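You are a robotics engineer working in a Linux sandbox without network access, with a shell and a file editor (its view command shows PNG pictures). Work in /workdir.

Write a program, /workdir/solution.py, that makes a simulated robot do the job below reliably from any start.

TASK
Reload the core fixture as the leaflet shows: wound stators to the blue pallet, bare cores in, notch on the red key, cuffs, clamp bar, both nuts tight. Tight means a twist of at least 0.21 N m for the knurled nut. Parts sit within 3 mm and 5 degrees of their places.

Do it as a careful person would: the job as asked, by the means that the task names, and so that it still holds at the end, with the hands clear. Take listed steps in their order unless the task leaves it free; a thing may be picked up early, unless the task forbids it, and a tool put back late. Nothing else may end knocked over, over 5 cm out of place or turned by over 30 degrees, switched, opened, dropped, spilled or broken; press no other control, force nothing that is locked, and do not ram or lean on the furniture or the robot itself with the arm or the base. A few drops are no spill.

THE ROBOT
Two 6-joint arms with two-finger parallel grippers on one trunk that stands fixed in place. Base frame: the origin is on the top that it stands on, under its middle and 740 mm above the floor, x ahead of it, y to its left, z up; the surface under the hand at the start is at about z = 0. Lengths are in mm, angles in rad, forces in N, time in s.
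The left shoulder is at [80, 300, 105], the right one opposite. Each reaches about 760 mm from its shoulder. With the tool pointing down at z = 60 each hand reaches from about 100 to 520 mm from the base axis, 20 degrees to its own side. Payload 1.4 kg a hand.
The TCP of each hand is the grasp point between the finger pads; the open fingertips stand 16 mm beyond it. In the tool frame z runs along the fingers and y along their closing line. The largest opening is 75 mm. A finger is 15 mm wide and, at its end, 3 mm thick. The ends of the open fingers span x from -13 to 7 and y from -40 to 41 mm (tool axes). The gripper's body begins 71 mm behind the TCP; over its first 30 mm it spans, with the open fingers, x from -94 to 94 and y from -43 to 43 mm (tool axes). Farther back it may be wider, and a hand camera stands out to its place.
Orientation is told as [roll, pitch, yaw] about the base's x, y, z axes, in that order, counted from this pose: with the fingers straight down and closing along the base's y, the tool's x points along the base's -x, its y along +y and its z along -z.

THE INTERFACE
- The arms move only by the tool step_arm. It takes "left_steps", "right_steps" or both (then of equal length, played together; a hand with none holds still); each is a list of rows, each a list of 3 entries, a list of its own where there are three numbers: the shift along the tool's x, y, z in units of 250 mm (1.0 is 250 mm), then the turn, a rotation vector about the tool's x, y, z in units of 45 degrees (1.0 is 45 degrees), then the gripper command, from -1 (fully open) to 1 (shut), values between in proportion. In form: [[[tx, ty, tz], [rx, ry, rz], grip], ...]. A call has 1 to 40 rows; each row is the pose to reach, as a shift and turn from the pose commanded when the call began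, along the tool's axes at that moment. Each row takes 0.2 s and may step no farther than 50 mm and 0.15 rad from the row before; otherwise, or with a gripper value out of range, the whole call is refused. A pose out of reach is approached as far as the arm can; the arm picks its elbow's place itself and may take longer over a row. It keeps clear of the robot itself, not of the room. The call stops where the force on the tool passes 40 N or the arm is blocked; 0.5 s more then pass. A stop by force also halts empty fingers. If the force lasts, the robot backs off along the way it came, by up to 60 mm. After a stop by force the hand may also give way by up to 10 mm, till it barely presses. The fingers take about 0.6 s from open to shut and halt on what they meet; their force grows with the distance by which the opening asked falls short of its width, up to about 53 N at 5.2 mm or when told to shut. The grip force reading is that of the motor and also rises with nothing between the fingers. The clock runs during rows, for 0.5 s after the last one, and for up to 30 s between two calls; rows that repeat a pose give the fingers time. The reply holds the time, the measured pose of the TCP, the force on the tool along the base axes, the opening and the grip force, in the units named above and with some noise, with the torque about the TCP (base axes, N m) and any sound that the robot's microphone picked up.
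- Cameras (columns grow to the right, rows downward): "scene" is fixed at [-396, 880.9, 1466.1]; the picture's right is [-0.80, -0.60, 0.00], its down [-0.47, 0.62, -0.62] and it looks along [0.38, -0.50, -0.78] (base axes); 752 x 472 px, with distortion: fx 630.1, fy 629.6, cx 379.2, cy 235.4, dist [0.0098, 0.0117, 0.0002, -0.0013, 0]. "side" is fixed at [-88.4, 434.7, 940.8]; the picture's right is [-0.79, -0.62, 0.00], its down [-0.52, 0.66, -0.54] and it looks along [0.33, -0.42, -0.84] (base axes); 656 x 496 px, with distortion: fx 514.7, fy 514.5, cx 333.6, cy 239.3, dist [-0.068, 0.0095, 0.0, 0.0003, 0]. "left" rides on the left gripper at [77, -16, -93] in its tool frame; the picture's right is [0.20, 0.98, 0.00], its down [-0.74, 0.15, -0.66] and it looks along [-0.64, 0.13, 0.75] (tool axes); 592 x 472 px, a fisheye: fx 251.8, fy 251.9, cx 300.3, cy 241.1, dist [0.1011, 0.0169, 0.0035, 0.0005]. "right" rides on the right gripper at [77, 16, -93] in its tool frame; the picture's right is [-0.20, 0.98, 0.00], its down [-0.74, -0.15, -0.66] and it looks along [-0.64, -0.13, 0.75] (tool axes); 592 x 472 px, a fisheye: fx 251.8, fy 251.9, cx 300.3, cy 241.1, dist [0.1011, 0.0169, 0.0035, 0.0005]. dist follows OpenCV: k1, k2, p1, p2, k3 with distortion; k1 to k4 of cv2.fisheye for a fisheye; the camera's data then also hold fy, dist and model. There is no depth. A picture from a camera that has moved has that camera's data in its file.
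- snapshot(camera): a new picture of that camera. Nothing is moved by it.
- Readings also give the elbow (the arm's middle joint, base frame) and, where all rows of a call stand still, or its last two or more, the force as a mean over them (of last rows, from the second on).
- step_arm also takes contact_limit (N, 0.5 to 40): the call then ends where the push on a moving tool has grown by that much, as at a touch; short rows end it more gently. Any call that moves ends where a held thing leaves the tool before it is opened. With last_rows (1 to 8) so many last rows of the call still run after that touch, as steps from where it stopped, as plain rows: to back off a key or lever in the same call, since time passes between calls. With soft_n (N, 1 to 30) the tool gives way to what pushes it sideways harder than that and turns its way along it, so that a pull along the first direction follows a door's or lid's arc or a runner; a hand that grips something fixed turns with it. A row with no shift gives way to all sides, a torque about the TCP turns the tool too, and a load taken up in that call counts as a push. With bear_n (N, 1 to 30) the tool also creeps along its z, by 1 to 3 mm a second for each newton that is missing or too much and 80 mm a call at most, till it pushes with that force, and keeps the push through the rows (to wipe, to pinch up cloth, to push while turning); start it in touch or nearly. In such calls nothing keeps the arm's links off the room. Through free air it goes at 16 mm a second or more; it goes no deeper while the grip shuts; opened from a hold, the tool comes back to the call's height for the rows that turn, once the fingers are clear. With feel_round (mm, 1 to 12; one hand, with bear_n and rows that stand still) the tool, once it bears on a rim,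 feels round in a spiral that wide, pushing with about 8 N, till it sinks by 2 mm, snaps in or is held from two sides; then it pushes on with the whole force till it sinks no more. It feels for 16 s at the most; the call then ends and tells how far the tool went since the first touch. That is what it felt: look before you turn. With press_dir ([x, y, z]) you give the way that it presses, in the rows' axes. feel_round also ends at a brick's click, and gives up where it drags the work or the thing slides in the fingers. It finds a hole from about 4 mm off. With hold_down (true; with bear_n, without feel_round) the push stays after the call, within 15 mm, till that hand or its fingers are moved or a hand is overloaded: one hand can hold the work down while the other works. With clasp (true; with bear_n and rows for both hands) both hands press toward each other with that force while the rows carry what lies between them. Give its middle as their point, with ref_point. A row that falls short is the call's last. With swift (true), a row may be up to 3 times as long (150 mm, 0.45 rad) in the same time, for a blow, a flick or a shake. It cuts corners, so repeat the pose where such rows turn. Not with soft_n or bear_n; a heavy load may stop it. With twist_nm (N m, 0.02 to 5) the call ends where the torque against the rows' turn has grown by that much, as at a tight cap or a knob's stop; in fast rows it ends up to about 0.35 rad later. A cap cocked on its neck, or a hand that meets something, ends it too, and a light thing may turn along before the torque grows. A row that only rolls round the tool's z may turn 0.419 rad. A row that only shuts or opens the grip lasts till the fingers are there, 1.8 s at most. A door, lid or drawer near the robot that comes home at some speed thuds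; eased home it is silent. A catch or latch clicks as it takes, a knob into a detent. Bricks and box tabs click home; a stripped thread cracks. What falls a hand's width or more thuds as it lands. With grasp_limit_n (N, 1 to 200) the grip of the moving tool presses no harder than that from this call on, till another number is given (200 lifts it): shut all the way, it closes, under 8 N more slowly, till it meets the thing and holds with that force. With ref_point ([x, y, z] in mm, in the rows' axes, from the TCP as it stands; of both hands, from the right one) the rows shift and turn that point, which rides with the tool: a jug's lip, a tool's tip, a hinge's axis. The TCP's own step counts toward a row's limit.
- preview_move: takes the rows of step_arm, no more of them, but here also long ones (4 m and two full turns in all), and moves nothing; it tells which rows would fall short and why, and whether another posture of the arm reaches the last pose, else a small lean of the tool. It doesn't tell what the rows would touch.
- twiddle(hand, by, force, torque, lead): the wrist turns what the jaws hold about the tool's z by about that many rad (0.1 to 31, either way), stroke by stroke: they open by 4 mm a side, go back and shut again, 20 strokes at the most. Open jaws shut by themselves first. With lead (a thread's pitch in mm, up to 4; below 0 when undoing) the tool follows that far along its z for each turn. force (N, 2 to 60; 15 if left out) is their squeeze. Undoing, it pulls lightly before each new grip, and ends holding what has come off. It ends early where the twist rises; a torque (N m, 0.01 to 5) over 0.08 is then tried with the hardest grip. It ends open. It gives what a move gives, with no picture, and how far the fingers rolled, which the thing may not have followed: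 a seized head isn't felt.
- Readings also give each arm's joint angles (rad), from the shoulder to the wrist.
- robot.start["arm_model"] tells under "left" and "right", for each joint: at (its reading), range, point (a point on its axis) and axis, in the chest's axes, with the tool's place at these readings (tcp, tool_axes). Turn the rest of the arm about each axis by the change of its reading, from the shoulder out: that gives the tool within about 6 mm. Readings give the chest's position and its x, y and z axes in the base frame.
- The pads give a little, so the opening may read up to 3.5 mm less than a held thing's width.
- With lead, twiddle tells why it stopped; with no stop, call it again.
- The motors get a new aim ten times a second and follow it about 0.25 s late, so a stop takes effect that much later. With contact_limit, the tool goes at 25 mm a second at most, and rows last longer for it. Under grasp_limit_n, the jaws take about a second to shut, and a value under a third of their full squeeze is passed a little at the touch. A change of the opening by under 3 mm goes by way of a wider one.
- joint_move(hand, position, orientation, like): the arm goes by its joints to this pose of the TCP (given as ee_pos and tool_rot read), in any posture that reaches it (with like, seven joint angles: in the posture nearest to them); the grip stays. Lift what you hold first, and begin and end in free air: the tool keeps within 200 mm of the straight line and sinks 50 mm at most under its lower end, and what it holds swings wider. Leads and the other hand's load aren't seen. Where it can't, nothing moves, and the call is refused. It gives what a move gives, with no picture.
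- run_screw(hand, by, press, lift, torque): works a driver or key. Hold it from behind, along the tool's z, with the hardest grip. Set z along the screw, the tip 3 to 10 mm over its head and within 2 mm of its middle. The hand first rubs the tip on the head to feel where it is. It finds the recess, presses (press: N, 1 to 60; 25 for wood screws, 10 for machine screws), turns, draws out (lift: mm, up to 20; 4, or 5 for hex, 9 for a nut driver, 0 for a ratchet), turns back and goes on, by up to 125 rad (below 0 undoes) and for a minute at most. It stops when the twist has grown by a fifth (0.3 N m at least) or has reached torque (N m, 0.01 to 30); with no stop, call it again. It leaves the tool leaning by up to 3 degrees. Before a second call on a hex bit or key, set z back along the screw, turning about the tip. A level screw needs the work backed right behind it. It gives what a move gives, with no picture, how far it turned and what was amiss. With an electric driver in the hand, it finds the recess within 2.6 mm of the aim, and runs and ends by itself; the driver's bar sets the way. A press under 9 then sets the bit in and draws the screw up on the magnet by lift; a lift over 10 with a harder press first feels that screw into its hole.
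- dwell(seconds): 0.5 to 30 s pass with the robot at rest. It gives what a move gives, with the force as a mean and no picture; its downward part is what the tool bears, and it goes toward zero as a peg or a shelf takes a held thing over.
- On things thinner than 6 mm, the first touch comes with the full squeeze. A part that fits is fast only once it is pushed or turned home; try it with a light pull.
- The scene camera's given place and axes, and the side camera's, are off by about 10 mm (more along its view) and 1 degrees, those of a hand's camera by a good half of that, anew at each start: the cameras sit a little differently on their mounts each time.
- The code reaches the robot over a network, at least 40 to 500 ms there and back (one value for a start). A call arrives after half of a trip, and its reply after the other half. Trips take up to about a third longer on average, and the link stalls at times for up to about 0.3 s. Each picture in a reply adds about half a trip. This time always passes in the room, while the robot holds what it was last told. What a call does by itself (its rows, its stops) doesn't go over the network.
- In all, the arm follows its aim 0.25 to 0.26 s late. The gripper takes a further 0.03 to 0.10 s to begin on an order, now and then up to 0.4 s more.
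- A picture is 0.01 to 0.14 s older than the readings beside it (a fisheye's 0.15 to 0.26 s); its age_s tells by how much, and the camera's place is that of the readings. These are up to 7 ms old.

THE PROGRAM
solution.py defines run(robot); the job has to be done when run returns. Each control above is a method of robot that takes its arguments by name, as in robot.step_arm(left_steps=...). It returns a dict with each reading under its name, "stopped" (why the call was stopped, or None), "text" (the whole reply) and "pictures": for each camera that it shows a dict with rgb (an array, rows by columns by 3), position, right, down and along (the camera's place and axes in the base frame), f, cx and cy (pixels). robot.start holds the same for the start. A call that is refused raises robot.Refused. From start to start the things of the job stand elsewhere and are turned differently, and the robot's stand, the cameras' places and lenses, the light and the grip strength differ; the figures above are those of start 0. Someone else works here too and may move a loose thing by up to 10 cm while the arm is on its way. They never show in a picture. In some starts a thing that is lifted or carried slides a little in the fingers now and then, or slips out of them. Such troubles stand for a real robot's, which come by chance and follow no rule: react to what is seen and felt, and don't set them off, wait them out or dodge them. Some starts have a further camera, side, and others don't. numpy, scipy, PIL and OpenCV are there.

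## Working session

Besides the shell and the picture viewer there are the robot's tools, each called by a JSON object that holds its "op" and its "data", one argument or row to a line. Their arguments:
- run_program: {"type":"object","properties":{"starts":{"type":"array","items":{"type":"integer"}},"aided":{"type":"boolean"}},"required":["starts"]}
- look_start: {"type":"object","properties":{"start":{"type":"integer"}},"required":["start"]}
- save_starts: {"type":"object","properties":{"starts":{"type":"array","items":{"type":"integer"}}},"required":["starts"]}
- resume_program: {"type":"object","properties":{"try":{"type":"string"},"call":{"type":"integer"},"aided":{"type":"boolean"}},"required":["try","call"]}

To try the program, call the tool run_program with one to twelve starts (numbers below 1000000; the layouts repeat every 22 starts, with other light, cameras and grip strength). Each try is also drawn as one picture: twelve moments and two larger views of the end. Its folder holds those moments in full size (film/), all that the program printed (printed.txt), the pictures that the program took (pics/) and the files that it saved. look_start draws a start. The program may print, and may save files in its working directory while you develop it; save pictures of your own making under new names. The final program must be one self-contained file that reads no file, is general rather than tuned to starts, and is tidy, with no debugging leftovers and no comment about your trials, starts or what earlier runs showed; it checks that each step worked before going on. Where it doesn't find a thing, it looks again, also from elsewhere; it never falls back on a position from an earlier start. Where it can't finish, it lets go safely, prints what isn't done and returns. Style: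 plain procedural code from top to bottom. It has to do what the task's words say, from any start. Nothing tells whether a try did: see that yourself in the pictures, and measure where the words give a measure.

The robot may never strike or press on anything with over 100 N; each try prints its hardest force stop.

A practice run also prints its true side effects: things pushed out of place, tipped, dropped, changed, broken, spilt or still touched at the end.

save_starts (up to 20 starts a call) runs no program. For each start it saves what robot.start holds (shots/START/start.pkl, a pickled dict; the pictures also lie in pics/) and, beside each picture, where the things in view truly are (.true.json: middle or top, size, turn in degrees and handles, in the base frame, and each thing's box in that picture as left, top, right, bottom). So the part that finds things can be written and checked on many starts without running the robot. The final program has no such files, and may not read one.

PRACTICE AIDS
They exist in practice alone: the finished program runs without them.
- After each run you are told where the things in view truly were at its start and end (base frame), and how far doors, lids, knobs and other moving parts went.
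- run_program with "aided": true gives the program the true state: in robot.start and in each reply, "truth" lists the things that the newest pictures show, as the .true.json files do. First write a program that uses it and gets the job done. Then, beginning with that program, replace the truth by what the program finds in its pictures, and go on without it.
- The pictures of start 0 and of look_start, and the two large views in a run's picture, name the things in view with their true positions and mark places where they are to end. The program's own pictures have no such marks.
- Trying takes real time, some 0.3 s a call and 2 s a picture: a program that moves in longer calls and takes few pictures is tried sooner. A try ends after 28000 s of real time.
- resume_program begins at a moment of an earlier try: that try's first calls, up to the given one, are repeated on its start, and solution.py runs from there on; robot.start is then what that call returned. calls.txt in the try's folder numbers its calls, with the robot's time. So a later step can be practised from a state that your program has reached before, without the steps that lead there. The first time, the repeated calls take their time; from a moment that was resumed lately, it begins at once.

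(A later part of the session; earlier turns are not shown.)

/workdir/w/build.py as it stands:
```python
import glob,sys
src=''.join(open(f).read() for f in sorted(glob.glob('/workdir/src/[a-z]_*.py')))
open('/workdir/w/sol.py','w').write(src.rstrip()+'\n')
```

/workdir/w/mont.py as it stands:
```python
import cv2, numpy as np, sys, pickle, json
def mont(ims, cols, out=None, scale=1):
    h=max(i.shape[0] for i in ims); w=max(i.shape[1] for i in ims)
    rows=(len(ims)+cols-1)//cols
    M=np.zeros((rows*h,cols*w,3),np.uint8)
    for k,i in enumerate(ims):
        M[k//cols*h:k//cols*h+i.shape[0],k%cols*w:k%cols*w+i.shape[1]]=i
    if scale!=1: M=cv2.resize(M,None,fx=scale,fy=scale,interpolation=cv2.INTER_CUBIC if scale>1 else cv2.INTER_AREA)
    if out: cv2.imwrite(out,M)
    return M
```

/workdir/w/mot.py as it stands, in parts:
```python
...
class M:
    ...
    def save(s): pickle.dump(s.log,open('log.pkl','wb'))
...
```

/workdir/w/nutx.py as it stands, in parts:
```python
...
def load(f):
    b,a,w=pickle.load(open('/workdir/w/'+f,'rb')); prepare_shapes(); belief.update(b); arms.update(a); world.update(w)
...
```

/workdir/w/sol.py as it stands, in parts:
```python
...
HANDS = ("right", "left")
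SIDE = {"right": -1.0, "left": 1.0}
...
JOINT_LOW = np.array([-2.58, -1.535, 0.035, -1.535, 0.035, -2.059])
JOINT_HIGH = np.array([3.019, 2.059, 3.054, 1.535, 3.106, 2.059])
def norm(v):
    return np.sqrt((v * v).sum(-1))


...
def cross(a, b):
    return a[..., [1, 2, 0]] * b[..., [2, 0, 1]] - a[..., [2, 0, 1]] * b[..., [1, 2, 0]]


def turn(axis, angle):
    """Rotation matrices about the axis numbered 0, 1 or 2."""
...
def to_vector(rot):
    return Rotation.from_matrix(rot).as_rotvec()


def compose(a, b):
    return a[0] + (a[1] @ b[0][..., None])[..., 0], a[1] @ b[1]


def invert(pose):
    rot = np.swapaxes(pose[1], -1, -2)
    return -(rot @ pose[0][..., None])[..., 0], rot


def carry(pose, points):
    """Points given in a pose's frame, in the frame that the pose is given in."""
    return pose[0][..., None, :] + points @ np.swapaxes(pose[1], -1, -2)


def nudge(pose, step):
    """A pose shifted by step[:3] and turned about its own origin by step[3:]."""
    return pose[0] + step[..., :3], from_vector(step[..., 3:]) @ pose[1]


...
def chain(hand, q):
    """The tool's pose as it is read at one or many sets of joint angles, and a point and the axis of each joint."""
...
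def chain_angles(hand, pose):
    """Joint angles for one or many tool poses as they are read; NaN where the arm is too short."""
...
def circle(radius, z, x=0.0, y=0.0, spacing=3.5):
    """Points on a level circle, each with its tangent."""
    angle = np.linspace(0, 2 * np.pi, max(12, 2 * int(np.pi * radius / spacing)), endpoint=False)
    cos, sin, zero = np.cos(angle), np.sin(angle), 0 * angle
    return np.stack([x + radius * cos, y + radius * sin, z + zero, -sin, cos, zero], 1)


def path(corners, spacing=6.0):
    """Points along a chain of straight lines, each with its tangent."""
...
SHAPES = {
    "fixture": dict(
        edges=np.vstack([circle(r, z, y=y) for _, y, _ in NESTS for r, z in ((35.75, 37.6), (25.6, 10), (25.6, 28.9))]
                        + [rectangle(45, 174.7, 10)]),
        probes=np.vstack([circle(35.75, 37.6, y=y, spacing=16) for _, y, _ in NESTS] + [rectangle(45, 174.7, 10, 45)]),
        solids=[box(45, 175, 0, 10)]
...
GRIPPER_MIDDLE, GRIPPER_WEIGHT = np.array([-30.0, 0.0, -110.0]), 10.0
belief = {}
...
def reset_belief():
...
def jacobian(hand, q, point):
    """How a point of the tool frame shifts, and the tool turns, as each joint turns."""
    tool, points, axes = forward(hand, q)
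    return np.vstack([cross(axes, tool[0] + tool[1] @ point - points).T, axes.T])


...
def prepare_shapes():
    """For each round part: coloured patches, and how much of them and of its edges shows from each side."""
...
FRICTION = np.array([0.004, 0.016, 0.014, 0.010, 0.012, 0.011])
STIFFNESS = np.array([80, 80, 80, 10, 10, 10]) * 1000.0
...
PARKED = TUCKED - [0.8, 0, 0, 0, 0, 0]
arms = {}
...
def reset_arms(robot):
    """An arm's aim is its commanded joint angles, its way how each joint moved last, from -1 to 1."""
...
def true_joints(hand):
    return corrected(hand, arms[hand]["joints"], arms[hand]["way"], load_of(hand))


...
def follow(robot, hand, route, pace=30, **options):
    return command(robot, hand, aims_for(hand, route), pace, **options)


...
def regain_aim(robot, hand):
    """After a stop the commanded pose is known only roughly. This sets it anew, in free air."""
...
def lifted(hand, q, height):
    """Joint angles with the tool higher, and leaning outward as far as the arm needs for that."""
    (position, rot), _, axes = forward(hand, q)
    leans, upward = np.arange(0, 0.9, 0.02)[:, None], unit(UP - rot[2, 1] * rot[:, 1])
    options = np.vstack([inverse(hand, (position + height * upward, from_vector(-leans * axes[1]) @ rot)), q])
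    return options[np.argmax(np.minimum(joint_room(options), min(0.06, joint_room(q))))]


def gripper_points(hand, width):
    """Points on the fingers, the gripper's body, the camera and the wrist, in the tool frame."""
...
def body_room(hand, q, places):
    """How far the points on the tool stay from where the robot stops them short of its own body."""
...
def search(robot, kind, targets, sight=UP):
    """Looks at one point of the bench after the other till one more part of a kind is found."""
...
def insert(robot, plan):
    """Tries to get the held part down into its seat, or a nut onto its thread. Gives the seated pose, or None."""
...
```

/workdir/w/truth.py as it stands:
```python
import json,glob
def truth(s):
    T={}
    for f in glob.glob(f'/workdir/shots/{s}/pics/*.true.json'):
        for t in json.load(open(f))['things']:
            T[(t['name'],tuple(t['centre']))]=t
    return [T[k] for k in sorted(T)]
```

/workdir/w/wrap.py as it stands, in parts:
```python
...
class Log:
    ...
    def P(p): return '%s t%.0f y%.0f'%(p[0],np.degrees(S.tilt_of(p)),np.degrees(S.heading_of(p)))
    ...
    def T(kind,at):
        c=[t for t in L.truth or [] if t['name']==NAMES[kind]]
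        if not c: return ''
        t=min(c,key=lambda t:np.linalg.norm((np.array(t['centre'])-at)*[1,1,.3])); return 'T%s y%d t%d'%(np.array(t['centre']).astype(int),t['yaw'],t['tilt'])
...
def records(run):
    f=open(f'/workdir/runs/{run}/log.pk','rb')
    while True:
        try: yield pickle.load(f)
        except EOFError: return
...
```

View /workdir/w/b.png

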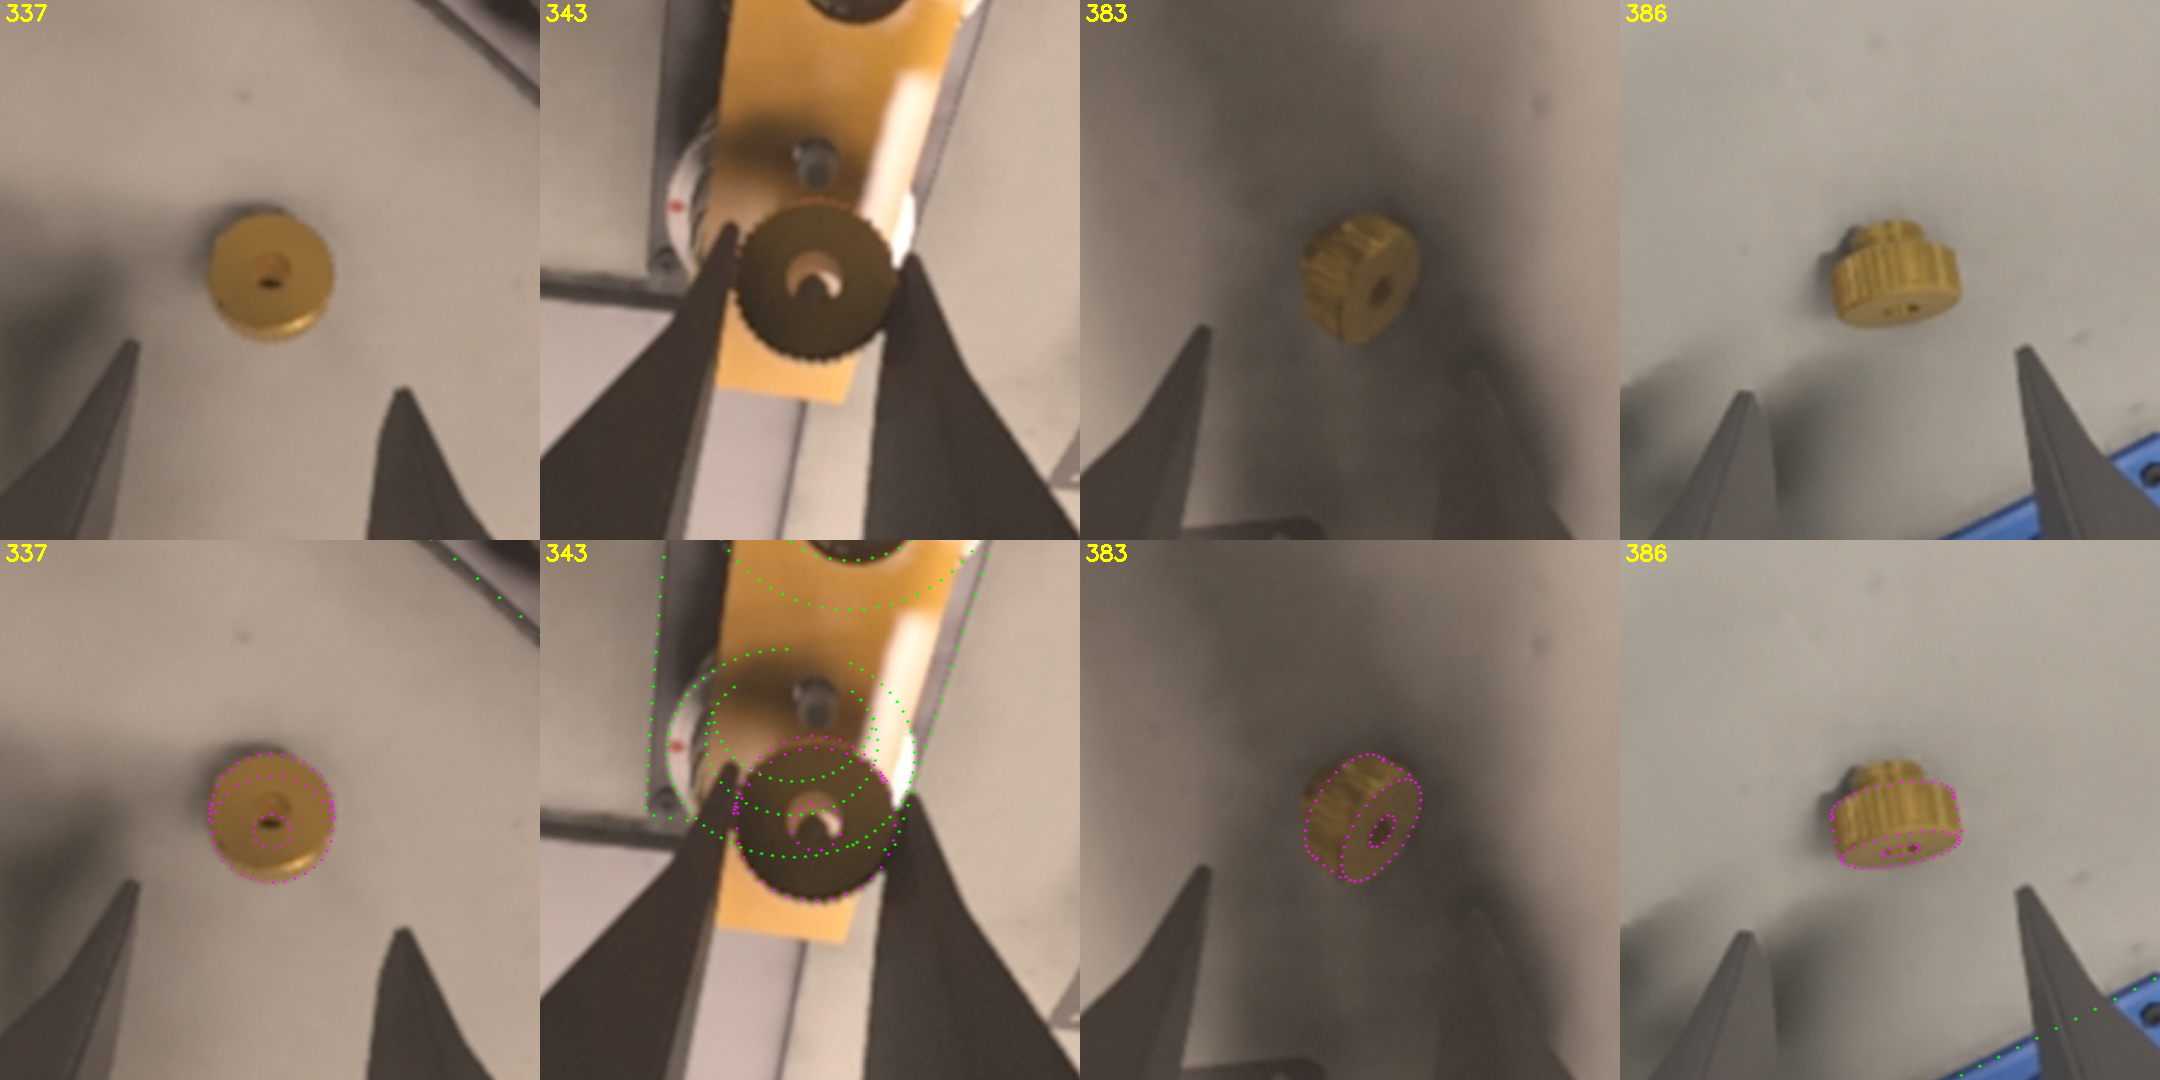

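```bash
cd /workdir/w; cat > t42.py <<'EOF'
from dev import *
import glob,os
R=[]
for d in sorted(glob.glob('/workdir/runs/01[7-9]*')):
    for r in records(os.path.basename(d)):
        if r[0]=='cmd' and r[-1] and len(r[4])<8: R.append((int(d[-3:]),r[2],r[3][0],r[3][1],np.array(r[4]),r[5],r[6],r[7]))
pickle.dump(R,open('cmds.pkl','wb'))
EOF
python t42.py; cat > t43.py <<'EOF'
from dev import *
R=pickle.load(open('cmds.pkl','rb')); reset_belief()
def grav(h,q):
    (p,rot),P,A=chain(h,q); M=[(P[1]+P[2])/2,(P[2]+P[3])/2,P[4],p+rot@GRIPPER_MIDDLE]; W=[15,10,5,10]; first=[2,3,5,6]
    return np.array([sum(w*cross(A[j],m-P[j])[2] for m,w,f in zip(M,W,first) if j<f) for j in range(6)])/1000
for j in range(6):
    X=[];Y=[];S=[]
    for st,h,a0,q0,aims,q,way,kind in R:
        prev=aims[-2] if len(aims)>1 else a0; d=aims[-1][j]-prev[j]
        if abs(d)<0.06 or abs(q[j]-q0[j])<0.02: continue
        s=np.sign(d); t=grav(h,q)[j]; load=SHAPES[kind]['weight'] if kind else 0; sg=(jacobian(h,q,np.zeros(3))[2]*load/STIFFNESS)[j]
        X.append([s,s*abs(t),t,1,s*min(abs(d),.5),sg*1000]); Y.append((aims[-1][j]-q[j])*1000); S.append((st,h))
    X=np.array(X);Y=np.array(Y); c=np.linalg.lstsq(X,Y,rcond=None)[0]; r=Y-X@c
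    old=Y-X[:,0]*FRICTION[j]*1000-X[:,5]
    per={k:np.mean((r*X[:,0])[[s==k for s in S]]).round(0) for k in sorted(set(S))}
    print(j+1,len(Y),c,'sd %.1f old %.1f'%(r.std(),np.sqrt((old**2).mean())),'t range',np.percentile(X[:,2],[5,95]),[int(v) for v in per.values()])
EOF
python t43.py
```

```text
1 418 [ 6.1  0.  -0.  -0.4 -7.6 31.9] sd 4.3 old 4.6 t range [0. 0.] [2, -1, -1, -1, -2, -2, 2, 1, -1, 1, 0, 1, -1, 0, 0, 1, 0, 0, 1, 1]
2 507 [6.8 1.2 0.1 0.  2.7 1.1] sd 5.8 old 6.6 t range [-11.   -2.4] [1, 1, 0, 0, 3, 1, -1, -2, 0, 1, -2, 1, 0, 0, 0, 0, -1, -1, -1, -1]
3 853 [ 15.8  -0.5  -2.8 -17.6   2.6   1.4] sd 7.9 old 8.9 t range [-5.3 -4.8] [-1, 0, 1, 1, 1, 0, -2, -1, 1, 0, 0, 2, 2, 0, 0, 0, -2, 1, 0, -2]
4 770 [10.   6.4  1.3  0.5  5.   1.1] sd 5.8 old 6.2 t range [-0.4  0.2] [-1, 0, 3, -1, 0, 1, -2, -1, 1, 2, 1, 2, 1, 0, -1, -1, -2, -1, 1, -2]
5 165 [ 8.5 18.8 -1.  -0.3  4.8  1.1] sd 3.5 old 4.9 t range [-0.4  0.4] [-2, -1, 3, -1, -4, 2, 1, 2, 2, 1, -1, -1, 0, -2, 0, 1, 0, 0, -1, 2]
6 637 [  31.9 -548.8  146.6    0.5  -27.2   10.7] sd 14.1 old 18.1 t range [-0.  0.] [-7, 1, -2, -2, 3, 0, 3, -1, -3, 4, 2, 4, 0, 2, -4, -3, -1, -3, 2, -2]
```

```bash
cd /workdir/w; grep -n "preview" *.py | head -5; ls ../runs | head -30; cat > prev.py <<'EOF'
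import sol, pickle, time, numpy as np
from sol import *
def rows(hand,poses,g):
    shifts,rots=compose(invert(chain(hand,arms[hand]['aim'])[0]),poses)
    return [[s.tolist(),r.tolist(),g] for s,r in zip(shifts/250,to_vector(rots)/(np.pi/4))]
def setup(robot):
    prepare_shapes(); reset_belief(); belief['mean'][:]=0; reset_arms(robot)
    for hand in HANDS:
        follow(robot, hand, [lifted(hand, true_joints(hand), 70)]); regain_aim(robot, hand); follow(robot, hand, [PARKED])
def test(robot):
    setup(robot); f=open('out.txt','w')
    for hand,qs in (('left',[[-0.35,-0.56,2.42,1.33,1.57,1.47],[0.25,-0.43,2.43,1.21,1.56,-0.87]]),('right',[[1.5,0.4,1.77,0.41,1.25,-0.61],[1.32,0.42,1.73,0.7,1.11,1.95]])):
        for q in qs:
            q=np.array(q); up=lifted(hand,q,120); route=np.linspace(arms[hand]['aim'],up,9)[1:]; P,R=chain(hand,route)[0]; p,r=chain(hand,q)[0]
            P=np.vstack([P,[p+d for d in ([0,0,-30],[0,0,100],[0,20,-30],[0,0,100],[20,0,-30],[0,0,100])]]); R=np.concatenate([R,[r]*6])
            for g in (-1,1):
                t=time.time(); rep=robot.preview_move(**{hand+'_steps':rows(hand,(P,R),g)}); print(hand,q,g,'%.1fs'%(time.time()-t),{k:v for k,v in rep.items() if k not in('pictures',)},file=f,flush=True)
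EOF
cat > ../solution.py <<'EOF'
import os, sys
os.environ['OPENBLAS_NUM_THREADS']='1'
sys.path.insert(0,'/workdir/w')
import prev
def run(robot): prev.test(robot)
EOF
python build.py
```

```text
003_start0
004_start15
005_start0
005_start1
005_start12
006_start0
006_start2
006_start3
006_start4
007_start112
007_start115
007_start117
007_start118
007_start124
007_start125
007_start126
007_start129
008_start0
008_start22
009_start0
009_start22
010_start0
010_start22
011_start0
011_start21
012_start0
012_start21
013_start0
013_start1
013_start22
```

{"op": "run_program", "data": {
  "starts": [0]
}}

```text
start 0: the program ran to its end; ended at 12 s after 14 calls; force stops 0; side effects: none; picture: runs/018_start0/film.png
truly, at the start (base frame, mm): small wound stator middle [166.0, -111.0, 25.0], turned 169.0 degrees; small bare core middle [286.0, 208.0, 17.0], turned -22.0 degrees; nylon cuff middle [326.0, 52.0, 9.0], turned -103.0 degrees; small wound stator middle [342.0, -258.0, 29.0], turned 70.0 degrees; small bare core middle [95.0, 128.0, 13.0], turned -107.0 degrees; nylon cuff middle [334.0, -27.0, 9.0], turned 13.0 degrees; small wound stator middle [466.0, -348.0, 25.0], turned 11.0 degrees; small bare core middle [474.0, 251.0, 13.0], turned -158.0 degrees; nylon cuff middle [345.0, -202.0, 9.0], turned 145.0 degrees; small wound stator middle [350.0, -143.0, 25.0], turned -112.0 degrees; small bare core middle [189.0, 341.0, 13.0], turned 109.0 degrees; nylon cuff middle [151.0, -11.0, 9.0], turned -58.0 degrees; clamp bar middle [431.0, -88.0, 16.0], turned -88.0 degrees; knurled nut middle [189.0, -289.0, 9.0], turned 167.0 degrees; knurled nut middle [512.0, -359.0, 9.0], turned 128.0 degrees; mandrel nut middle [390.0, 445.0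, 12.0], turned -90.0 degrees
truly, at the end (base frame, mm): small wound stator middle [166.0, -111.0, 25.0], turned 169.0 degrees; small bare core middle [286.0, 208.0, 17.0], turned -22.0 degrees; nylon cuff middle [326.0, 52.0, 9.0], turned -103.0 degrees; small wound stator middle [342.0, -258.0, 29.0], turned 70.0 degrees; small bare core middle [95.0, 128.0, 13.0], turned -107.0 degrees; nylon cuff middle [334.0, -27.0, 9.0], turned 13.0 degrees; small wound stator middle [466.0, -348.0, 25.0], turned 11.0 degrees; small bare core middle [474.0, 251.0, 13.0], turned -158.0 degrees; nylon cuff middle [345.0, -202.0, 9.0], turned 145.0 degrees; small wound stator middle [350.0, -143.0, 25.0], turned -112.0 degrees; small bare core middle [189.0, 341.0, 13.0], turned 109.0 degrees; nylon cuff middle [151.0, -11.0, 9.0], turned -58.0 degrees; clamp bar middle [431.0, -88.0, 16.0], turned -88.0 degrees; knurled nut middle [189.0, -289.0, 9.0], turned 167.0 degrees; knurled nut middle [512.0, -359.0, 9.0], turned 128.0 degrees; blue pole middle [239.0, 473.0, 25.0], turned 180.0 degrees
```

```bash
cd /workdir; cut -c1-900 runs/018*/out.txt
```

```text
left [-0.35 -0.56  2.42  1.33  1.57  1.47] -1 1.1s {'stopped': None, 'text': "left hand would fall short: row 9, 10, 11, 12, 14 (row 9: the arm would meet the robot's body; short by 56.0 mm and 0.209 rad; no clear posture reaches the last pose from here; it does with the tool turned by [0.122, -0.506, 0.0] rad about the base axes)", 'left hand would fall short': "row 9, 10, 11, 12, 14 (row 9: the arm would meet the robot's body; short by 56.0 mm and 0.209 rad; no clear posture reaches the last pose from here; it does with the tool turned by [0.122, -0.506, 0.0] rad about the base axes)"}
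left [-0.35 -0.56  2.42  1.33  1.57  1.47] 1 0.5s {'stopped': None, 'text': "left hand would fall short: row 9, 10, 11, 12, 14 (row 9: the arm would meet the robot's body; short by 56.0 mm and 0.209 rad; no clear posture reaches the last pose from here; it does with the tool turned by [0.122, -0.506, 0.0] rad about the base axes)", 'left hand would fall short': "row 9, 10, 11, 12, 14 (row 9: the arm would meet the robot's body; short by 56.0 mm and 0.209 rad; no clear posture reaches the last pose from here; it does with the tool turned by [0.122, -0.506, 0.0] rad about the base axes)"}
left [ 0.25 -0.43  2.43  1.21  1.56 -0.87] -1 0.4s {'stopped': None, 'text': "left hand would fall short: row 9, 10, 11, 12, 14 (row 9: the arm would meet the robot's body; short by 55.0 mm and 0.175 rad; no clear posture reaches the last pose from here; it does with the tool turned by [0.122, -0.227, -0.017] rad about the base axes)", 'left hand would fall short': "row 9, 10, 11, 12, 14 (row 9: the arm would meet the robot's body; short by 55.0 mm and 0.175 rad; no clear posture reaches the last pose from here; it does with the tool turned by [0.122, -0.227, -0.017] rad about the base axes)"}
left [ 0.25 -0.43  2.43  1.21  1.56 -0.87] 1 0.4s {'stopped': None, 'text': "left hand would fall short: row 9, 10, 11, 12, 14 (row 9: the arm would meet the robot's body; short by 55.0 mm and 0.175 rad; no clear posture reaches the last pose from here; it does with the tool turned by [0.122, -0.227, -0.017] rad about the base axes)", 'left hand would fall short': "row 9, 10, 11, 12, 14 (row 9: the arm would meet the robot's body; short by 55.0 mm and 0.175 rad; no clear posture reaches the last pose from here; it does with the tool turned by [0.122, -0.227, -0.017] rad about the base axes)"}
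right [ 1.5   0.4   1.77  0.41  1.25 -0.61] -1 0.5s {'stopped': None, 'text': "right hand would fall short: row 9, 11, 12 (row 9: the arm would meet the robot's body; short by 24.0 mm and 0.0 rad; another posture of the arm reaches the last pose)", 'right hand would fall short': "row 9, 11, 12 (row 9: the arm would meet the robot's body; short by 24.0 mm and 0.0 rad; another posture of the arm reaches the last pose)"}
right [ 1.5   0.4   1.77  0.41  1.25 -0.61] 1 0.5s {'stopped': None, 'text': "right hand would fall short: row 9, 11, 12 (row 9: the arm would meet the robot's body; short by 24.0 mm and 0.0 rad; another posture of the arm reaches the last pose)", 'right hand would fall short': "row 9, 11, 12 (row 9: the arm would meet the robot's body; short by 24.0 mm and 0.0 rad; another posture of the arm reaches the last pose)"}
right [1.32 0.42 1.73 0.7  1.11 1.95] -1 0.5s {'stopped': None, 'text': "right hand would fall short: row 9, 11, 13 (row 9: the arm would meet the robot's body; short by 26.0 mm and 0.0 rad; another posture of the arm reaches the last pose)", 'right hand would fall short': "row 9, 11, 13 (row 9: the arm would meet the robot's body; short by 26.0 mm and 0.0 rad; another posture of the arm reaches the last pose)"}
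right [1.32 0.42 1.73 0.7  1.11 1.95] 1 0.4s {'stopped': None, 'text': "right hand would fall short: row 9, 11, 13 (row 9: the arm would meet the robot's body; short by 26.0 mm and 0.0 rad; another posture of the arm reaches the last pose)", 'right hand would fall short': "row 9, 11, 13 (row 9: the arm would meet the robot's body; short by 26.0 mm and 0.0 rad; another posture of the arm reaches the last pose)"}
```

```bash
cd /workdir/w; cat >> prev.py <<'EOF'
def gather(robot,n=800):
    import re
    setup(robot); out=[]; rnd=np.random.default_rng(int(abs(robot.start['left_ee_pos'][2])*1000+abs(robot.start['right_ee_pos'][2])*10))
    while len(out)<n:
        hand=HANDS[rnd.integers(2)]; p=np.array([rnd.uniform(-10,300),rnd.uniform(-560,560),rnd.choice([25,35,50,70,100,150])])
        rot=turn(2,rnd.uniform(-3.2,3.2))@turn(1,rnd.normal()*.4)@turn(0,rnd.normal()*.12)@TOOL_DOWN; q=chain_angles(hand,(p,rot))
        if not (np.minimum(q-JOINT_LOW,JOINT_HIGH-q).min()>.1 and q[2]>.5): continue
        room=body_room(hand,q,carry((p,rot),gripper_points(hand,70)))
        if not -20<room<19.9 and rnd.uniform()>.12 or room<-20: continue
        up=lifted(hand,q,150); route=np.linspace(arms[hand]['aim'],up,7)[1:]; P,R=chain(hand,route)[0]
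        C=nudge((p,rot),rnd.normal(size=(28,6))*[16,16,14,.08,.08,.12]); poses=np.vstack([P,C[0]]),np.concatenate([R,C[1]])
        try: rep=robot.preview_move(**{hand+'_steps':rows(hand,poses,-1)})
        except robot.Refused as e: continue
        out.append((hand,poses,rep['text']))
        if len(out)%100==0: pickle.dump(out,open('prev.pkl','wb'))
EOF
sed -i 's/prev.test/prev.gather/' ../solution.py
```

```text
(no output)
```

{"op": "run_program", "data": {
  "starts": [0,1]
}}

```text
start 0: the program ran to its end; ended at 159 s after 854 calls; force stops 0; side effects: none; picture: runs/019_start0/film.png
truly, at the start (base frame, mm): small wound stator middle [166.0, -111.0, 25.0], turned 169.0 degrees; small bare core middle [286.0, 208.0, 17.0], turned -22.0 degrees; nylon cuff middle [326.0, 52.0, 9.0], turned -103.0 degrees; small wound stator middle [342.0, -258.0, 29.0], turned 70.0 degrees; small bare core middle [95.0, 128.0, 13.0], turned -107.0 degrees; nylon cuff middle [334.0, -27.0, 9.0], turned 13.0 degrees; small wound stator middle [466.0, -348.0, 25.0], turned 11.0 degrees; small bare core middle [474.0, 251.0, 13.0], turned -158.0 degrees; nylon cuff middle [345.0, -202.0, 9.0], turned 145.0 degrees; small wound stator middle [350.0, -143.0, 25.0], turned -112.0 degrees; small bare core middle [189.0, 341.0, 13.0], turned 109.0 degrees; nylon cuff middle [151.0, -11.0, 9.0], turned -58.0 degrees; clamp bar middle [431.0, -88.0, 16.0], turned -88.0 degrees; knurled nut middle [189.0, -289.0, 9.0], turned 167.0 degrees; knurled nut middle [512.0, -359.0, 9.0], turned 128.0 degrees; mandrel nut middle [390.0, 445.0, 12.0], turned -90.0 degrees
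truly, at the end (base frame, mm): small wound stator middle [166.0, -111.0, 25.0], turned 169.0 degrees; small bare core middle [286.0, 208.0, 17.0], turned -22.0 degrees; nylon cuff middle [326.0, 52.0, 9.0], turned -103.0 degrees; small wound stator middle [342.0, -258.0, 29.0], turned 70.0 degrees; small bare core middle [95.0, 128.0, 13.0], turned -107.0 degrees; nylon cuff middle [334.0, -27.0, 9.0], turned 13.0 degrees; small wound stator middle [466.0, -348.0, 25.0], turned 11.0 degrees; small bare core middle [474.0, 251.0, 13.0], turned -158.0 degrees; nylon cuff middle [345.0, -202.0, 9.0], turned 145.0 degrees; small wound stator middle [350.0, -143.0, 25.0], turned -112.0 degrees; small bare core middle [189.0, 341.0, 13.0], turned 109.0 degrees; nylon cuff middle [151.0, -11.0, 9.0], turned -58.0 degrees; clamp bar middle [431.0, -88.0, 16.0], turned -88.0 degrees; knurled nut middle [189.0, -289.0, 9.0], turned 167.0 degrees; knurled nut middle [512.0, -359.0, 9.0], turned 128.0 degrees; blue pole middle [239.0, 473.0, 25.0], turned 180.0 degrees

start 1: the program ran to its end; ended at 290 s after 850 calls; force stops 0; side effects: none; picture: runs/019_start1/film.png
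truly, at the start (base frame, mm): small wound stator middle [161.0, 182.0, 29.0], turned 17.0 degrees; small bare core middle [258.0, 179.0, 17.0], turned -74.0 degrees; nylon cuff middle [154.0, -17.0, 9.0], turned 104.0 degrees; small wound stator middle [319.0, -127.0, 25.0], turned -121.0 degrees; small bare core middle [336.0, 50.0, 13.0], turned 98.0 degrees; nylon cuff middle [333.0, -33.0, 9.0], turned -99.0 degrees; small wound stator middle [381.0, -368.0, 29.0], turned -105.0 degrees; small bare core middle [473.0, 235.0, 13.0], turned -161.0 degrees; nylon cuff middle [482.0, 147.0, 9.0], turned -37.0 degrees; small wound stator middle [308.0, -31.0, 41.0], turned 6.0 degrees; small bare core middle [283.0, 264.0, 17.0], turned 22.0 degrees; nylon cuff middle [375.0, -292.0, 9.0], turned -106.0 degrees; clamp bar middle [430.0, -80.0, 16.0], turned -90.0 degrees; knurled nut middle [297.0, -267.0, 9.0], turned -12.0 degrees; knurled nut middle [359.0, -206.0, 9.0], turned 128.0 degrees; mandrel nut middle [390.0, 445.0, 12.0], turned -90.0 degrees
truly, at the end (base frame, mm): small wound stator middle [161.0, 182.0, 29.0], turned 17.0 degrees; small bare core middle [258.0, 179.0, 17.0], turned -74.0 degrees; nylon cuff middle [154.0, -17.0, 9.0], turned 104.0 degrees; small wound stator middle [319.0, -127.0, 25.0], turned -121.0 degrees; small bare core middle [336.0, 50.0, 13.0], turned 98.0 degrees; nylon cuff middle [333.0, -33.0, 9.0], turned -99.0 degrees; small wound stator middle [381.0, -368.0, 29.0], turned -105.0 degrees; small bare core middle [473.0, 235.0, 13.0], turned -161.0 degrees; nylon cuff middle [482.0, 147.0, 9.0], turned -37.0 degrees; small wound stator middle [308.0, -31.0, 41.0], turned 6.0 degrees; small bare core middle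 [283.0, 264.0, 17.0], turned 22.0 degrees; nylon cuff middle [375.0, -292.0, 9.0], turned -106.0 degrees; clamp bar middle [430.0, -80.0, 16.0], turned -90.0 degrees; knurled nut middle [297.0, -267.0, 9.0], turned -12.0 degrees; knurled nut middle [359.0, -206.0, 9.0], turned 128.0 degrees; blue pole middle [239.0, 473.0, 25.0], turned 180.0 degrees
```

```bash
cd /workdir/w; cat > t44.py <<'EOF'
from dev import *
import re,collections
reset_belief(); belief['mean'][:]=0
D=[];why=collections.Counter()
for s in (0,1):
    for hand,poses,text in pickle.load(open(f'/workdir/runs/019_start{s}/prev.pkl','rb')):
        m=re.search(r'row ([\d, ]+) \(row \d+: ([^;]*)',text); bad=[int(x)-1 for x in m[1].split(',')] if m else []
        why[m[2] if m else text[:50]]+=1
        if bad and bad[0]<6: continue
        q=chain_angles(hand,poses); ok=(np.minimum(q-JOINT_LOW,JOINT_HIGH-q).min(1)>.03)&(q[:,2]>.45)
        for k in range(6,len(q)):
            if ok[k] and ok[k-1]: D.append([SIDE[hand],*q[k],k in bad,k-1 in bad,bool(m) and 'other arm' in m[2]])
D=np.array(D,float); print(why,len(D),D[:,7].mean()); np.save('guard.npy',D)
room=np.zeros(len(D))
for h in HANDS:
    k=D[:,0]==SIDE[h]; q=D[k,1:7]; room[k]=np.concatenate([body_room(h,c,carry(chain(h,c)[0],gripper_points(h,70))) for c in np.array_split(q,20)])
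for a in range(-20,21,4):
    k=(room>=a)&(room<a+4); print(a,k.sum(),D[k,7].mean().round(2))
EOF
python t44.py
```

```text
Counter({"the arm would meet the robot's body": 871, 'joint 4 at its end (1 is at the shoulder)': 318, 'every row is in reach': 315, 'joint 6 at its end (1 is at the shoulder)': 65, 'the arm would meet the other arm': 11, "the arm can't take that pose from this posture": 10, 'joint 4, 6 at its end (1 is at the shoulder)': 6, 'the arm is stretched': 2, 'joint 1 at its end (1 is at the shoulder)': 2}) 31614 0.3195736066299741
-20 1271 0.77
-16 1409 0.74
-12 1631 0.68
-8 1946 0.63
-4 2181 0.5
0 2140 0.37
4 2062 0.27
8 1896 0.21
12 1699 0.16
16 1523 0.12
20 11092 0.03
```

```bash
cd /workdir/w; cat > t45.py <<'EOF'
from dev import *
from scipy.optimize import minimize
D=np.load('guard.npy'); D=D[(D[:,9]==0)&(D[:,8]==0)]; y=D[:,7]; q=D[:,1:7]
(p,R),P,A=chain('right',q); p,R,P,A=[a.astype(np.float32) for a in (p,R,P,A)]
print(len(D),y.mean())
# generic: small MLP to see how separable the labels are
X=np.c_[q,np.sin(q),np.cos(q),p/100,R.reshape(-1,9)]; X=(X-X.mean(0))/X.std(0); rnd=np.random.default_rng(0)
W=[rnd.normal(size=s)/np.sqrt(s[0]) for s in ((X.shape[1],96),(96,96),(96,1))]; B=[np.zeros(w.shape[1]) for w in W]; Pm=W+B; m=[0*a for a in Pm]; v=[0*a for a in Pm]
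tr=np.arange(len(X))<len(X)*.85
def f(x):
    h1=np.maximum(x@W[0]+B[0],0); h2=np.maximum(h1@W[1]+B[1],0); return h1,h2,(h2@W[2]+B[2])[:,0]
for it in range(12000):
    k=rnd.integers(0,tr.sum(),256); h1,h2,o=f(X[k]); g=((1/(1+np.exp(-o))-y[k])/256)[:,None]; g2=g@W[2].T*(h2>0); g1=g2@W[1].T*(h1>0)
    for a,b,c,d in zip(Pm,[X[k].T@g1,h1.T@g2,h2.T@g,g1.sum(0),g2.sum(0),g.sum(0)],m,v):
        c+=.1*(b-c); d+=.005*(b*b-d); a-=2e-3*(1-it/12000)*(c/(np.sqrt(d)+1e-7)+.05*a)
e=(f(X)[2]>0)!=y; print(e[tr].mean(),e[~tr].mean())
# where failures lie
im=np.full((700,2400,3),255,np.uint8)
for (a,b,c),l in zip(p,y):
    cv2.circle(im,(int(1200-b*2),int(660-a*2)),1,(0,0,255) if l else (0,160,0),-1)
for c,r in (((0,0),45),((60,300),58),((60,-300),58)): cv2.circle(im,(1200-2*c[1],660-2*c[0]),2*r,(0,0,0),1)
cv2.imwrite('a.png',im)
EOF
python t45.py
```

```text
21663 0.11498869039375895
0.008308895405669599 0.061557402277623886
```

View /workdir/w/a.png

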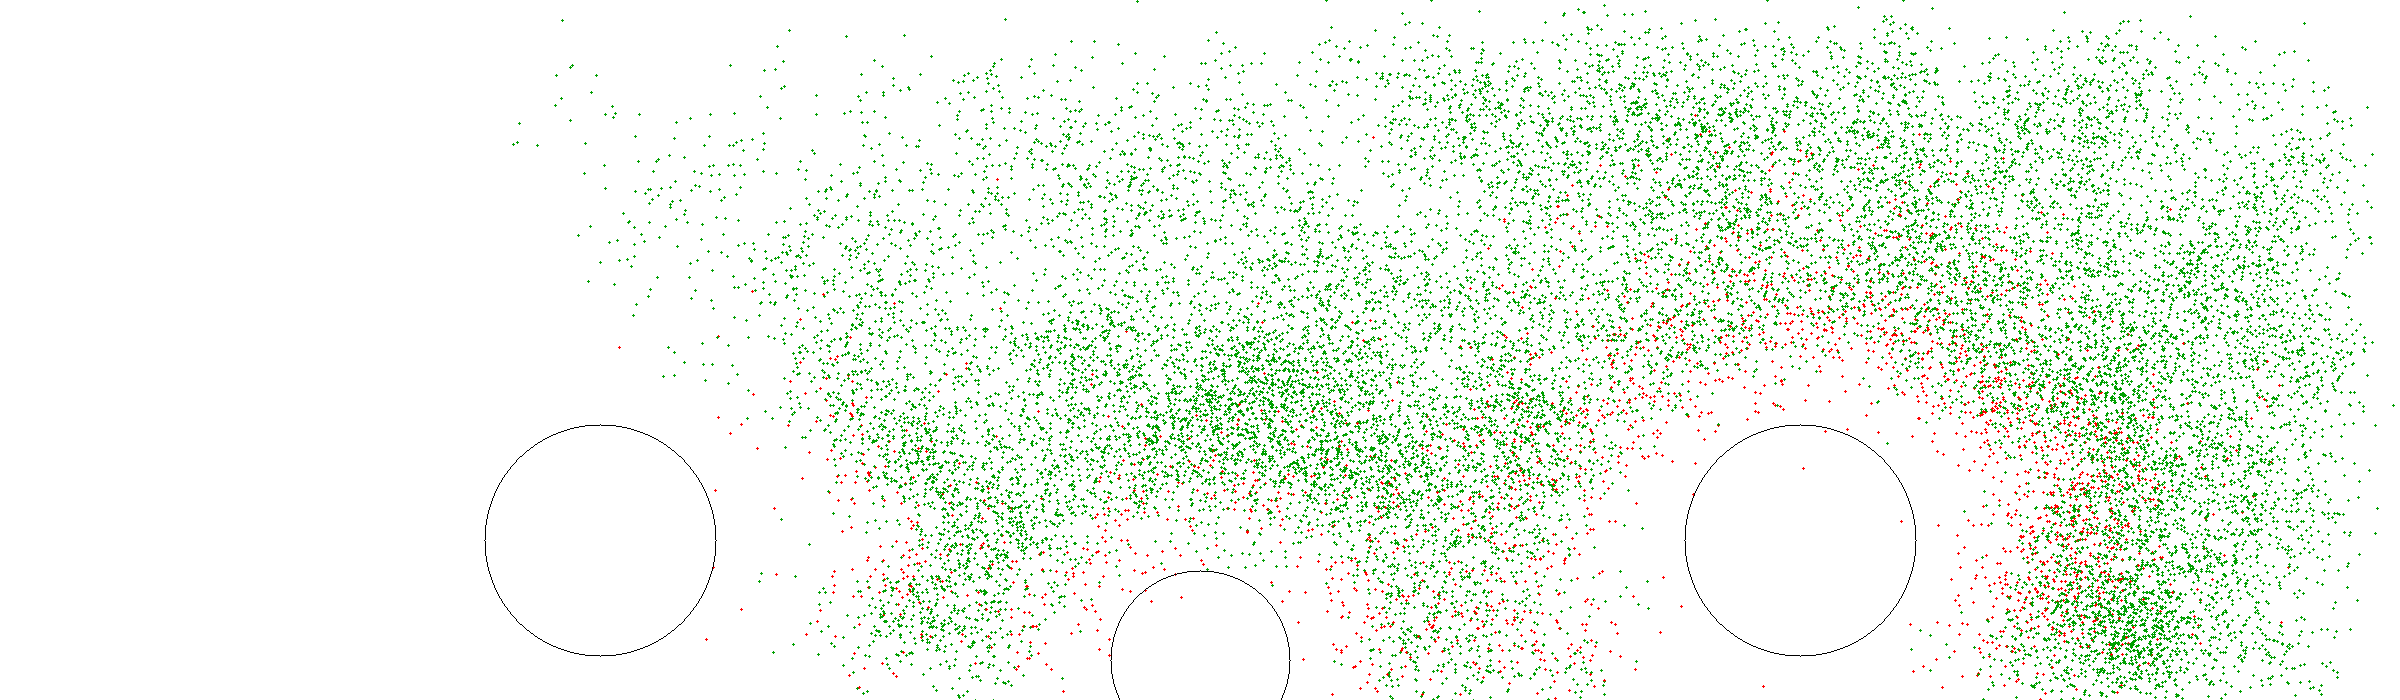

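```bash
cd /workdir/w; cat > t46.py <<'EOF'
from dev import *
D=np.load('guard.npy'); D=D[(D[:,9]==0)]; y=D[:,7]; q=D[:,1:7]; wt=np.where((D[:,8]==1)&(y==1),.4,1)
(p,R),P,A=chain('right',q); N=len(D)
swing=turn(2,q[:,0]); upper=swing@turn(1,q[:,1]); fore=upper@turn(1,q[:,2]-np.pi/2)
MF=[(p,R),(P[:,2],fore)]; BF=[(np.zeros((N,3)),np.tile(np.eye(3),(N,1,1))),(P[:,0],swing),(P[:,1],upper)]
balls=[(0,x,s*yy,z,r) for x,yy,z,r in ((0,30,0,14),(-20,35,-40,22),(-70,20,-75,30),(-10,20,-80,30)) for s in (1,-1)]+[(0,80,16,-100,28),(0,-44,0,-130,35),(0,-44,0,-175,38),(0,-44,0,-235,35),(1,60,0,50,35),(1,150,0,60,35),(1,240,0,60,35)]
caps=[(0,0,0,0,0,0,900,35),(0,0,0,0,0,0,60,45),(0,60,-300,0,60,-300,60,60),(0,60,-390,0,60,-210,0,45),(0,60,300,0,60,300,130,70),(0,60,210,0,60,390,0,45),(1,20,-20,0,20,20,0,50),(2,0,0,0,0,0,264,45)]
balls=np.array(balls,float); caps=np.array(caps,float); mi=balls[:,0].astype(int); bi=caps[:,0].astype(int); B=balls[:,1:].copy(); C=caps[:,1:].copy()
MP=np.stack([f[0] for f in MF],1); MR=np.stack([f[1] for f in MF],1); BP=np.stack([f[0] for f in BF],1); BR=np.stack([f[1] for f in BF],1)
mask=np.where((mi[:,None]==1)&(bi>0),1e3,0)
def model(k):
    mr=MR[k][:,mi]; br=BR[k][:,bi]; x=MP[k][:,mi]+(mr@B[:,:3,None])[...,0]; a=BP[k][:,bi]+(br@C[:,:3,None])[...,0]; b=BP[k][:,bi]+(br@C[:,3:6,None])[...,0]
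    ab=(b-a)[:,None]; o=x[:,:,None]-a[:,None]; t=np.clip((o*ab).sum(-1)/((ab*ab).sum(-1)+1e-6),0,1); v=o-t[...,None]*ab; d=norm(v)
    return d-B[:,3,None]-C[:,6]+mask,v/d[...,None],t,mr,br
rnd=np.random.default_rng(0); m=[0*B,0*C]; V=[0*B,0*C]; IT=9000
for it in range(IT):
    k=rnd.integers(0,N,256); g,n,t,mr,br=model(k); T=max(.7,6*(1-it/IT*1.3)); lo=g.min((1,2),keepdims=True); w=np.exp(-(g-lo)/T); room=lo[:,0,0]-T*np.log(w.sum((1,2))); w/=w.sum((1,2),keepdims=True)
    s=1/(1+np.exp(np.clip(room/max(2.5,T*1.3),-30,30))); pr=.01+.98*s; e=wt[k]*(y[k]/pr-(1-y[k])/(1-pr))*s*(1-s); w*=e[:,None,None]; wn=w[...,None]*n
    gB=np.c_[np.einsum('nki,nkij->kj',wn.sum(2),mr),-w.sum((0,2))]; gC=np.c_[-np.einsum('nki,nkij->kj',(wn*(1-t[...,None])).sum(1),br),-np.einsum('nki,nkij->kj',(wn*t[...,None]).sum(1),br),-w.sum((0,1))]
    for a,b,c,d in zip((B,C),(gB,gC),m,V):
        c+=.1*(b-c); d+=.01*(b*b-d); a-=.25*(1.02-it/IT)*c/(np.sqrt(d)+.02)
G=np.concatenate([model(k)[0] for k in np.array_split(np.arange(N),30)]); room=G.min((1,2)); np.set_printoptions(precision=0)
pair=G.reshape(N,-1).argmin(1); near=abs(room)<8
print(np.c_[mi,B,np.bincount(pair[near]//len(C),minlength=len(B))]); print(np.c_[bi,C,np.bincount(pair[near]%len(C),minlength=len(C))])
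for a in range(-15,21,3):
    k=(room>=a)&(room<a+3); print(a,k.sum(),y[k].mean().round(3),y[k&(D[:,8]==0)].mean().round(3))
print('err',((room<0)!=y).mean(),'far bad',y[room>21].mean()); pickle.dump((mi,B,bi,C),open('guard_fit.pkl','wb'))
EOF
time python t46.py
```

```text
[[   0.   -1.   35.    4.   14.  724.]
 [   0.   -2.  -40.    1.   14. 1039.]
 [   0.  -31.   38.  -26.   19.  252.]
 [   0.   -6.  -52.  -59.   20.  674.]
 [   0.  -76.   47.  -62.   23.  326.]
 [   0.  -63.  -41.  -58.   29.  431.]
 [   0.   -6.   41.  -55.   28.  601.]
 [   0.  -14.   -9.  -98.   28.   16.]
 [   0.   84.   19. -112.   19. 1704.]
 [   0.  -50.   27.  -99.   43.   77.]
 [   0.  -37.   -5. -170.   30.    8.]
 [   0.  -81.  -19. -225.   32.    8.]
 [   1.   58.  -17.   66.   43.   15.]
 [   1.  171.  -19.   65.   34.   22.]
 [   1.  300.   -9.  103.   41.   77.]]
[[   0.  -11.    2.    7.  -95.   10.  886.   17.  243.]
 [   0.   11.   -1.   26.  -10.   -1.   63.   44.  892.]
 [   0.   24. -279.   16.   66. -298.   83.   56.  264.]
 [   0.   60. -371.   35.   59. -229.   35.   42. 1877.]
 [   0.   84.  315.    3.   61.  311.  165.   47.   15.]
 [   0.   62.  225.   37.   56.  390.   -0.   39.  410.]
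 [   1.   12.  -14.    3.    3.   34.  -14.   37.  123.]
 [   2.    5.    3.   -3.  -27.  -16.  254.   42. 2150.]]
-15 791 0.992 0.98
-12 904 0.986 0.971
-9 977 0.94 0.898
-6 1056 0.867 0.772
-3 1118 0.677 0.442
0 1162 0.453 0.169
3 1212 0.316 0.069
6 1196 0.258 0.034
9 1188 0.199 0.008
12 1218 0.15 0.008
15 1147 0.112 0.005
18 1067 0.1 0.001
err 0.08783719226726966 far bad 0.020365216210712103
real	1m5.202s
user	1m4.746s
sys	0m0.616s
```

```bash
cd /workdir/w; python - <<'EOF'
s=open('t46.py').read()
a=s.index('balls=[(0'); b=s.index('balls=np.array')
s=s[:a]+'''balls=[(0,-1,35,4,14),(0,-2,-40,1,14),(0,-31,38,-26,19),(0,-31,-38,-26,19),(0,-6,-52,-59,20),(0,-76,47,-62,23),(0,-63,-41,-58,29),(0,-6,41,-55,28),(0,84,19,-112,19),(0,-44,0,-110,43),(0,-44,0,-170,32),(0,-44,0,-230,32)]
caps=[(0,0,0,0,-40,0,600,20),(0,0,0,26,0,0,63,44),(0,60,-300,16,60,-300,83,56),(0,60,-371,35,60,-229,35,42),(0,60,300,16,60,300,160,50),(0,60,229,35,60,371,35,42),(2,5,3,-3,-27,-16,254,42)]
'''+s[b:]
s=s.replace("wt=np.where((D[:,8]==1)&(y==1),.4,1)","wt=np.where((D[:,8]==1)&(y==1),.15,np.where(y==1,2,1))").replace("T=max(.7,6*(1-it/IT*1.3))","T=max(.7,3*(1-it/IT*1.3))").replace("a-=.25*","a-=.12*")
open('t47.py','w').write(s)
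EOF
python t47.py
```

```text
[[   0.   -1.   36.    3.   14.  733.]
 [   0.   -1.  -40.    3.   13.  992.]
 [   0.  -30.   38.  -25.   18.  258.]
 [   0.  -37.  -44.  -35.   16.  185.]
 [   0.   -6.  -51.  -59.   20.  662.]
 [   0.  -77.   47.  -64.   22.  367.]
 [   0.  -73.  -46.  -64.   24.  310.]
 [   0.   -6.   41.  -55.   27.  618.]
 [   0.   85.   19. -112.   18. 1753.]
 [   0.  -64.   17. -139.   49.   71.]
 [   0.  -38.   -1. -170.   33.    9.]
 [   0.  -91.  -34. -226.   45.   75.]]
[[   0.   -1.    4.    2.  -80.   -1.  584.   18.  242.]
 [   0.    8.   -1.   31.  -11.   -1.   65.   44.  912.]
 [   0.   40. -287.   36.   63. -299.   91.   59.  438.]
 [   0.   60. -371.   36.   60. -228.   36.   41. 1899.]
 [   0.   84.  308.   21.   61.  309.  167.   46.   12.]
 [   0.   61.  226.   37.   73.  370.   41.   40.  414.]
 [   2.    3.    3.   -1.  -29.  -19.  252.   43. 2116.]]
-15 775 0.996 0.989
-12 917 0.98 0.963
-9 949 0.949 0.912
-6 1053 0.882 0.796
-3 1128 0.695 0.458
0 1161 0.463 0.19
3 1243 0.316 0.057
6 1204 0.277 0.03
9 1198 0.214 0.01
12 1301 0.159 0.007
15 1155 0.119 0.006
18 1087 0.104 0.001
err 0.0904805885537756 far bad 0.021646196647893058
```

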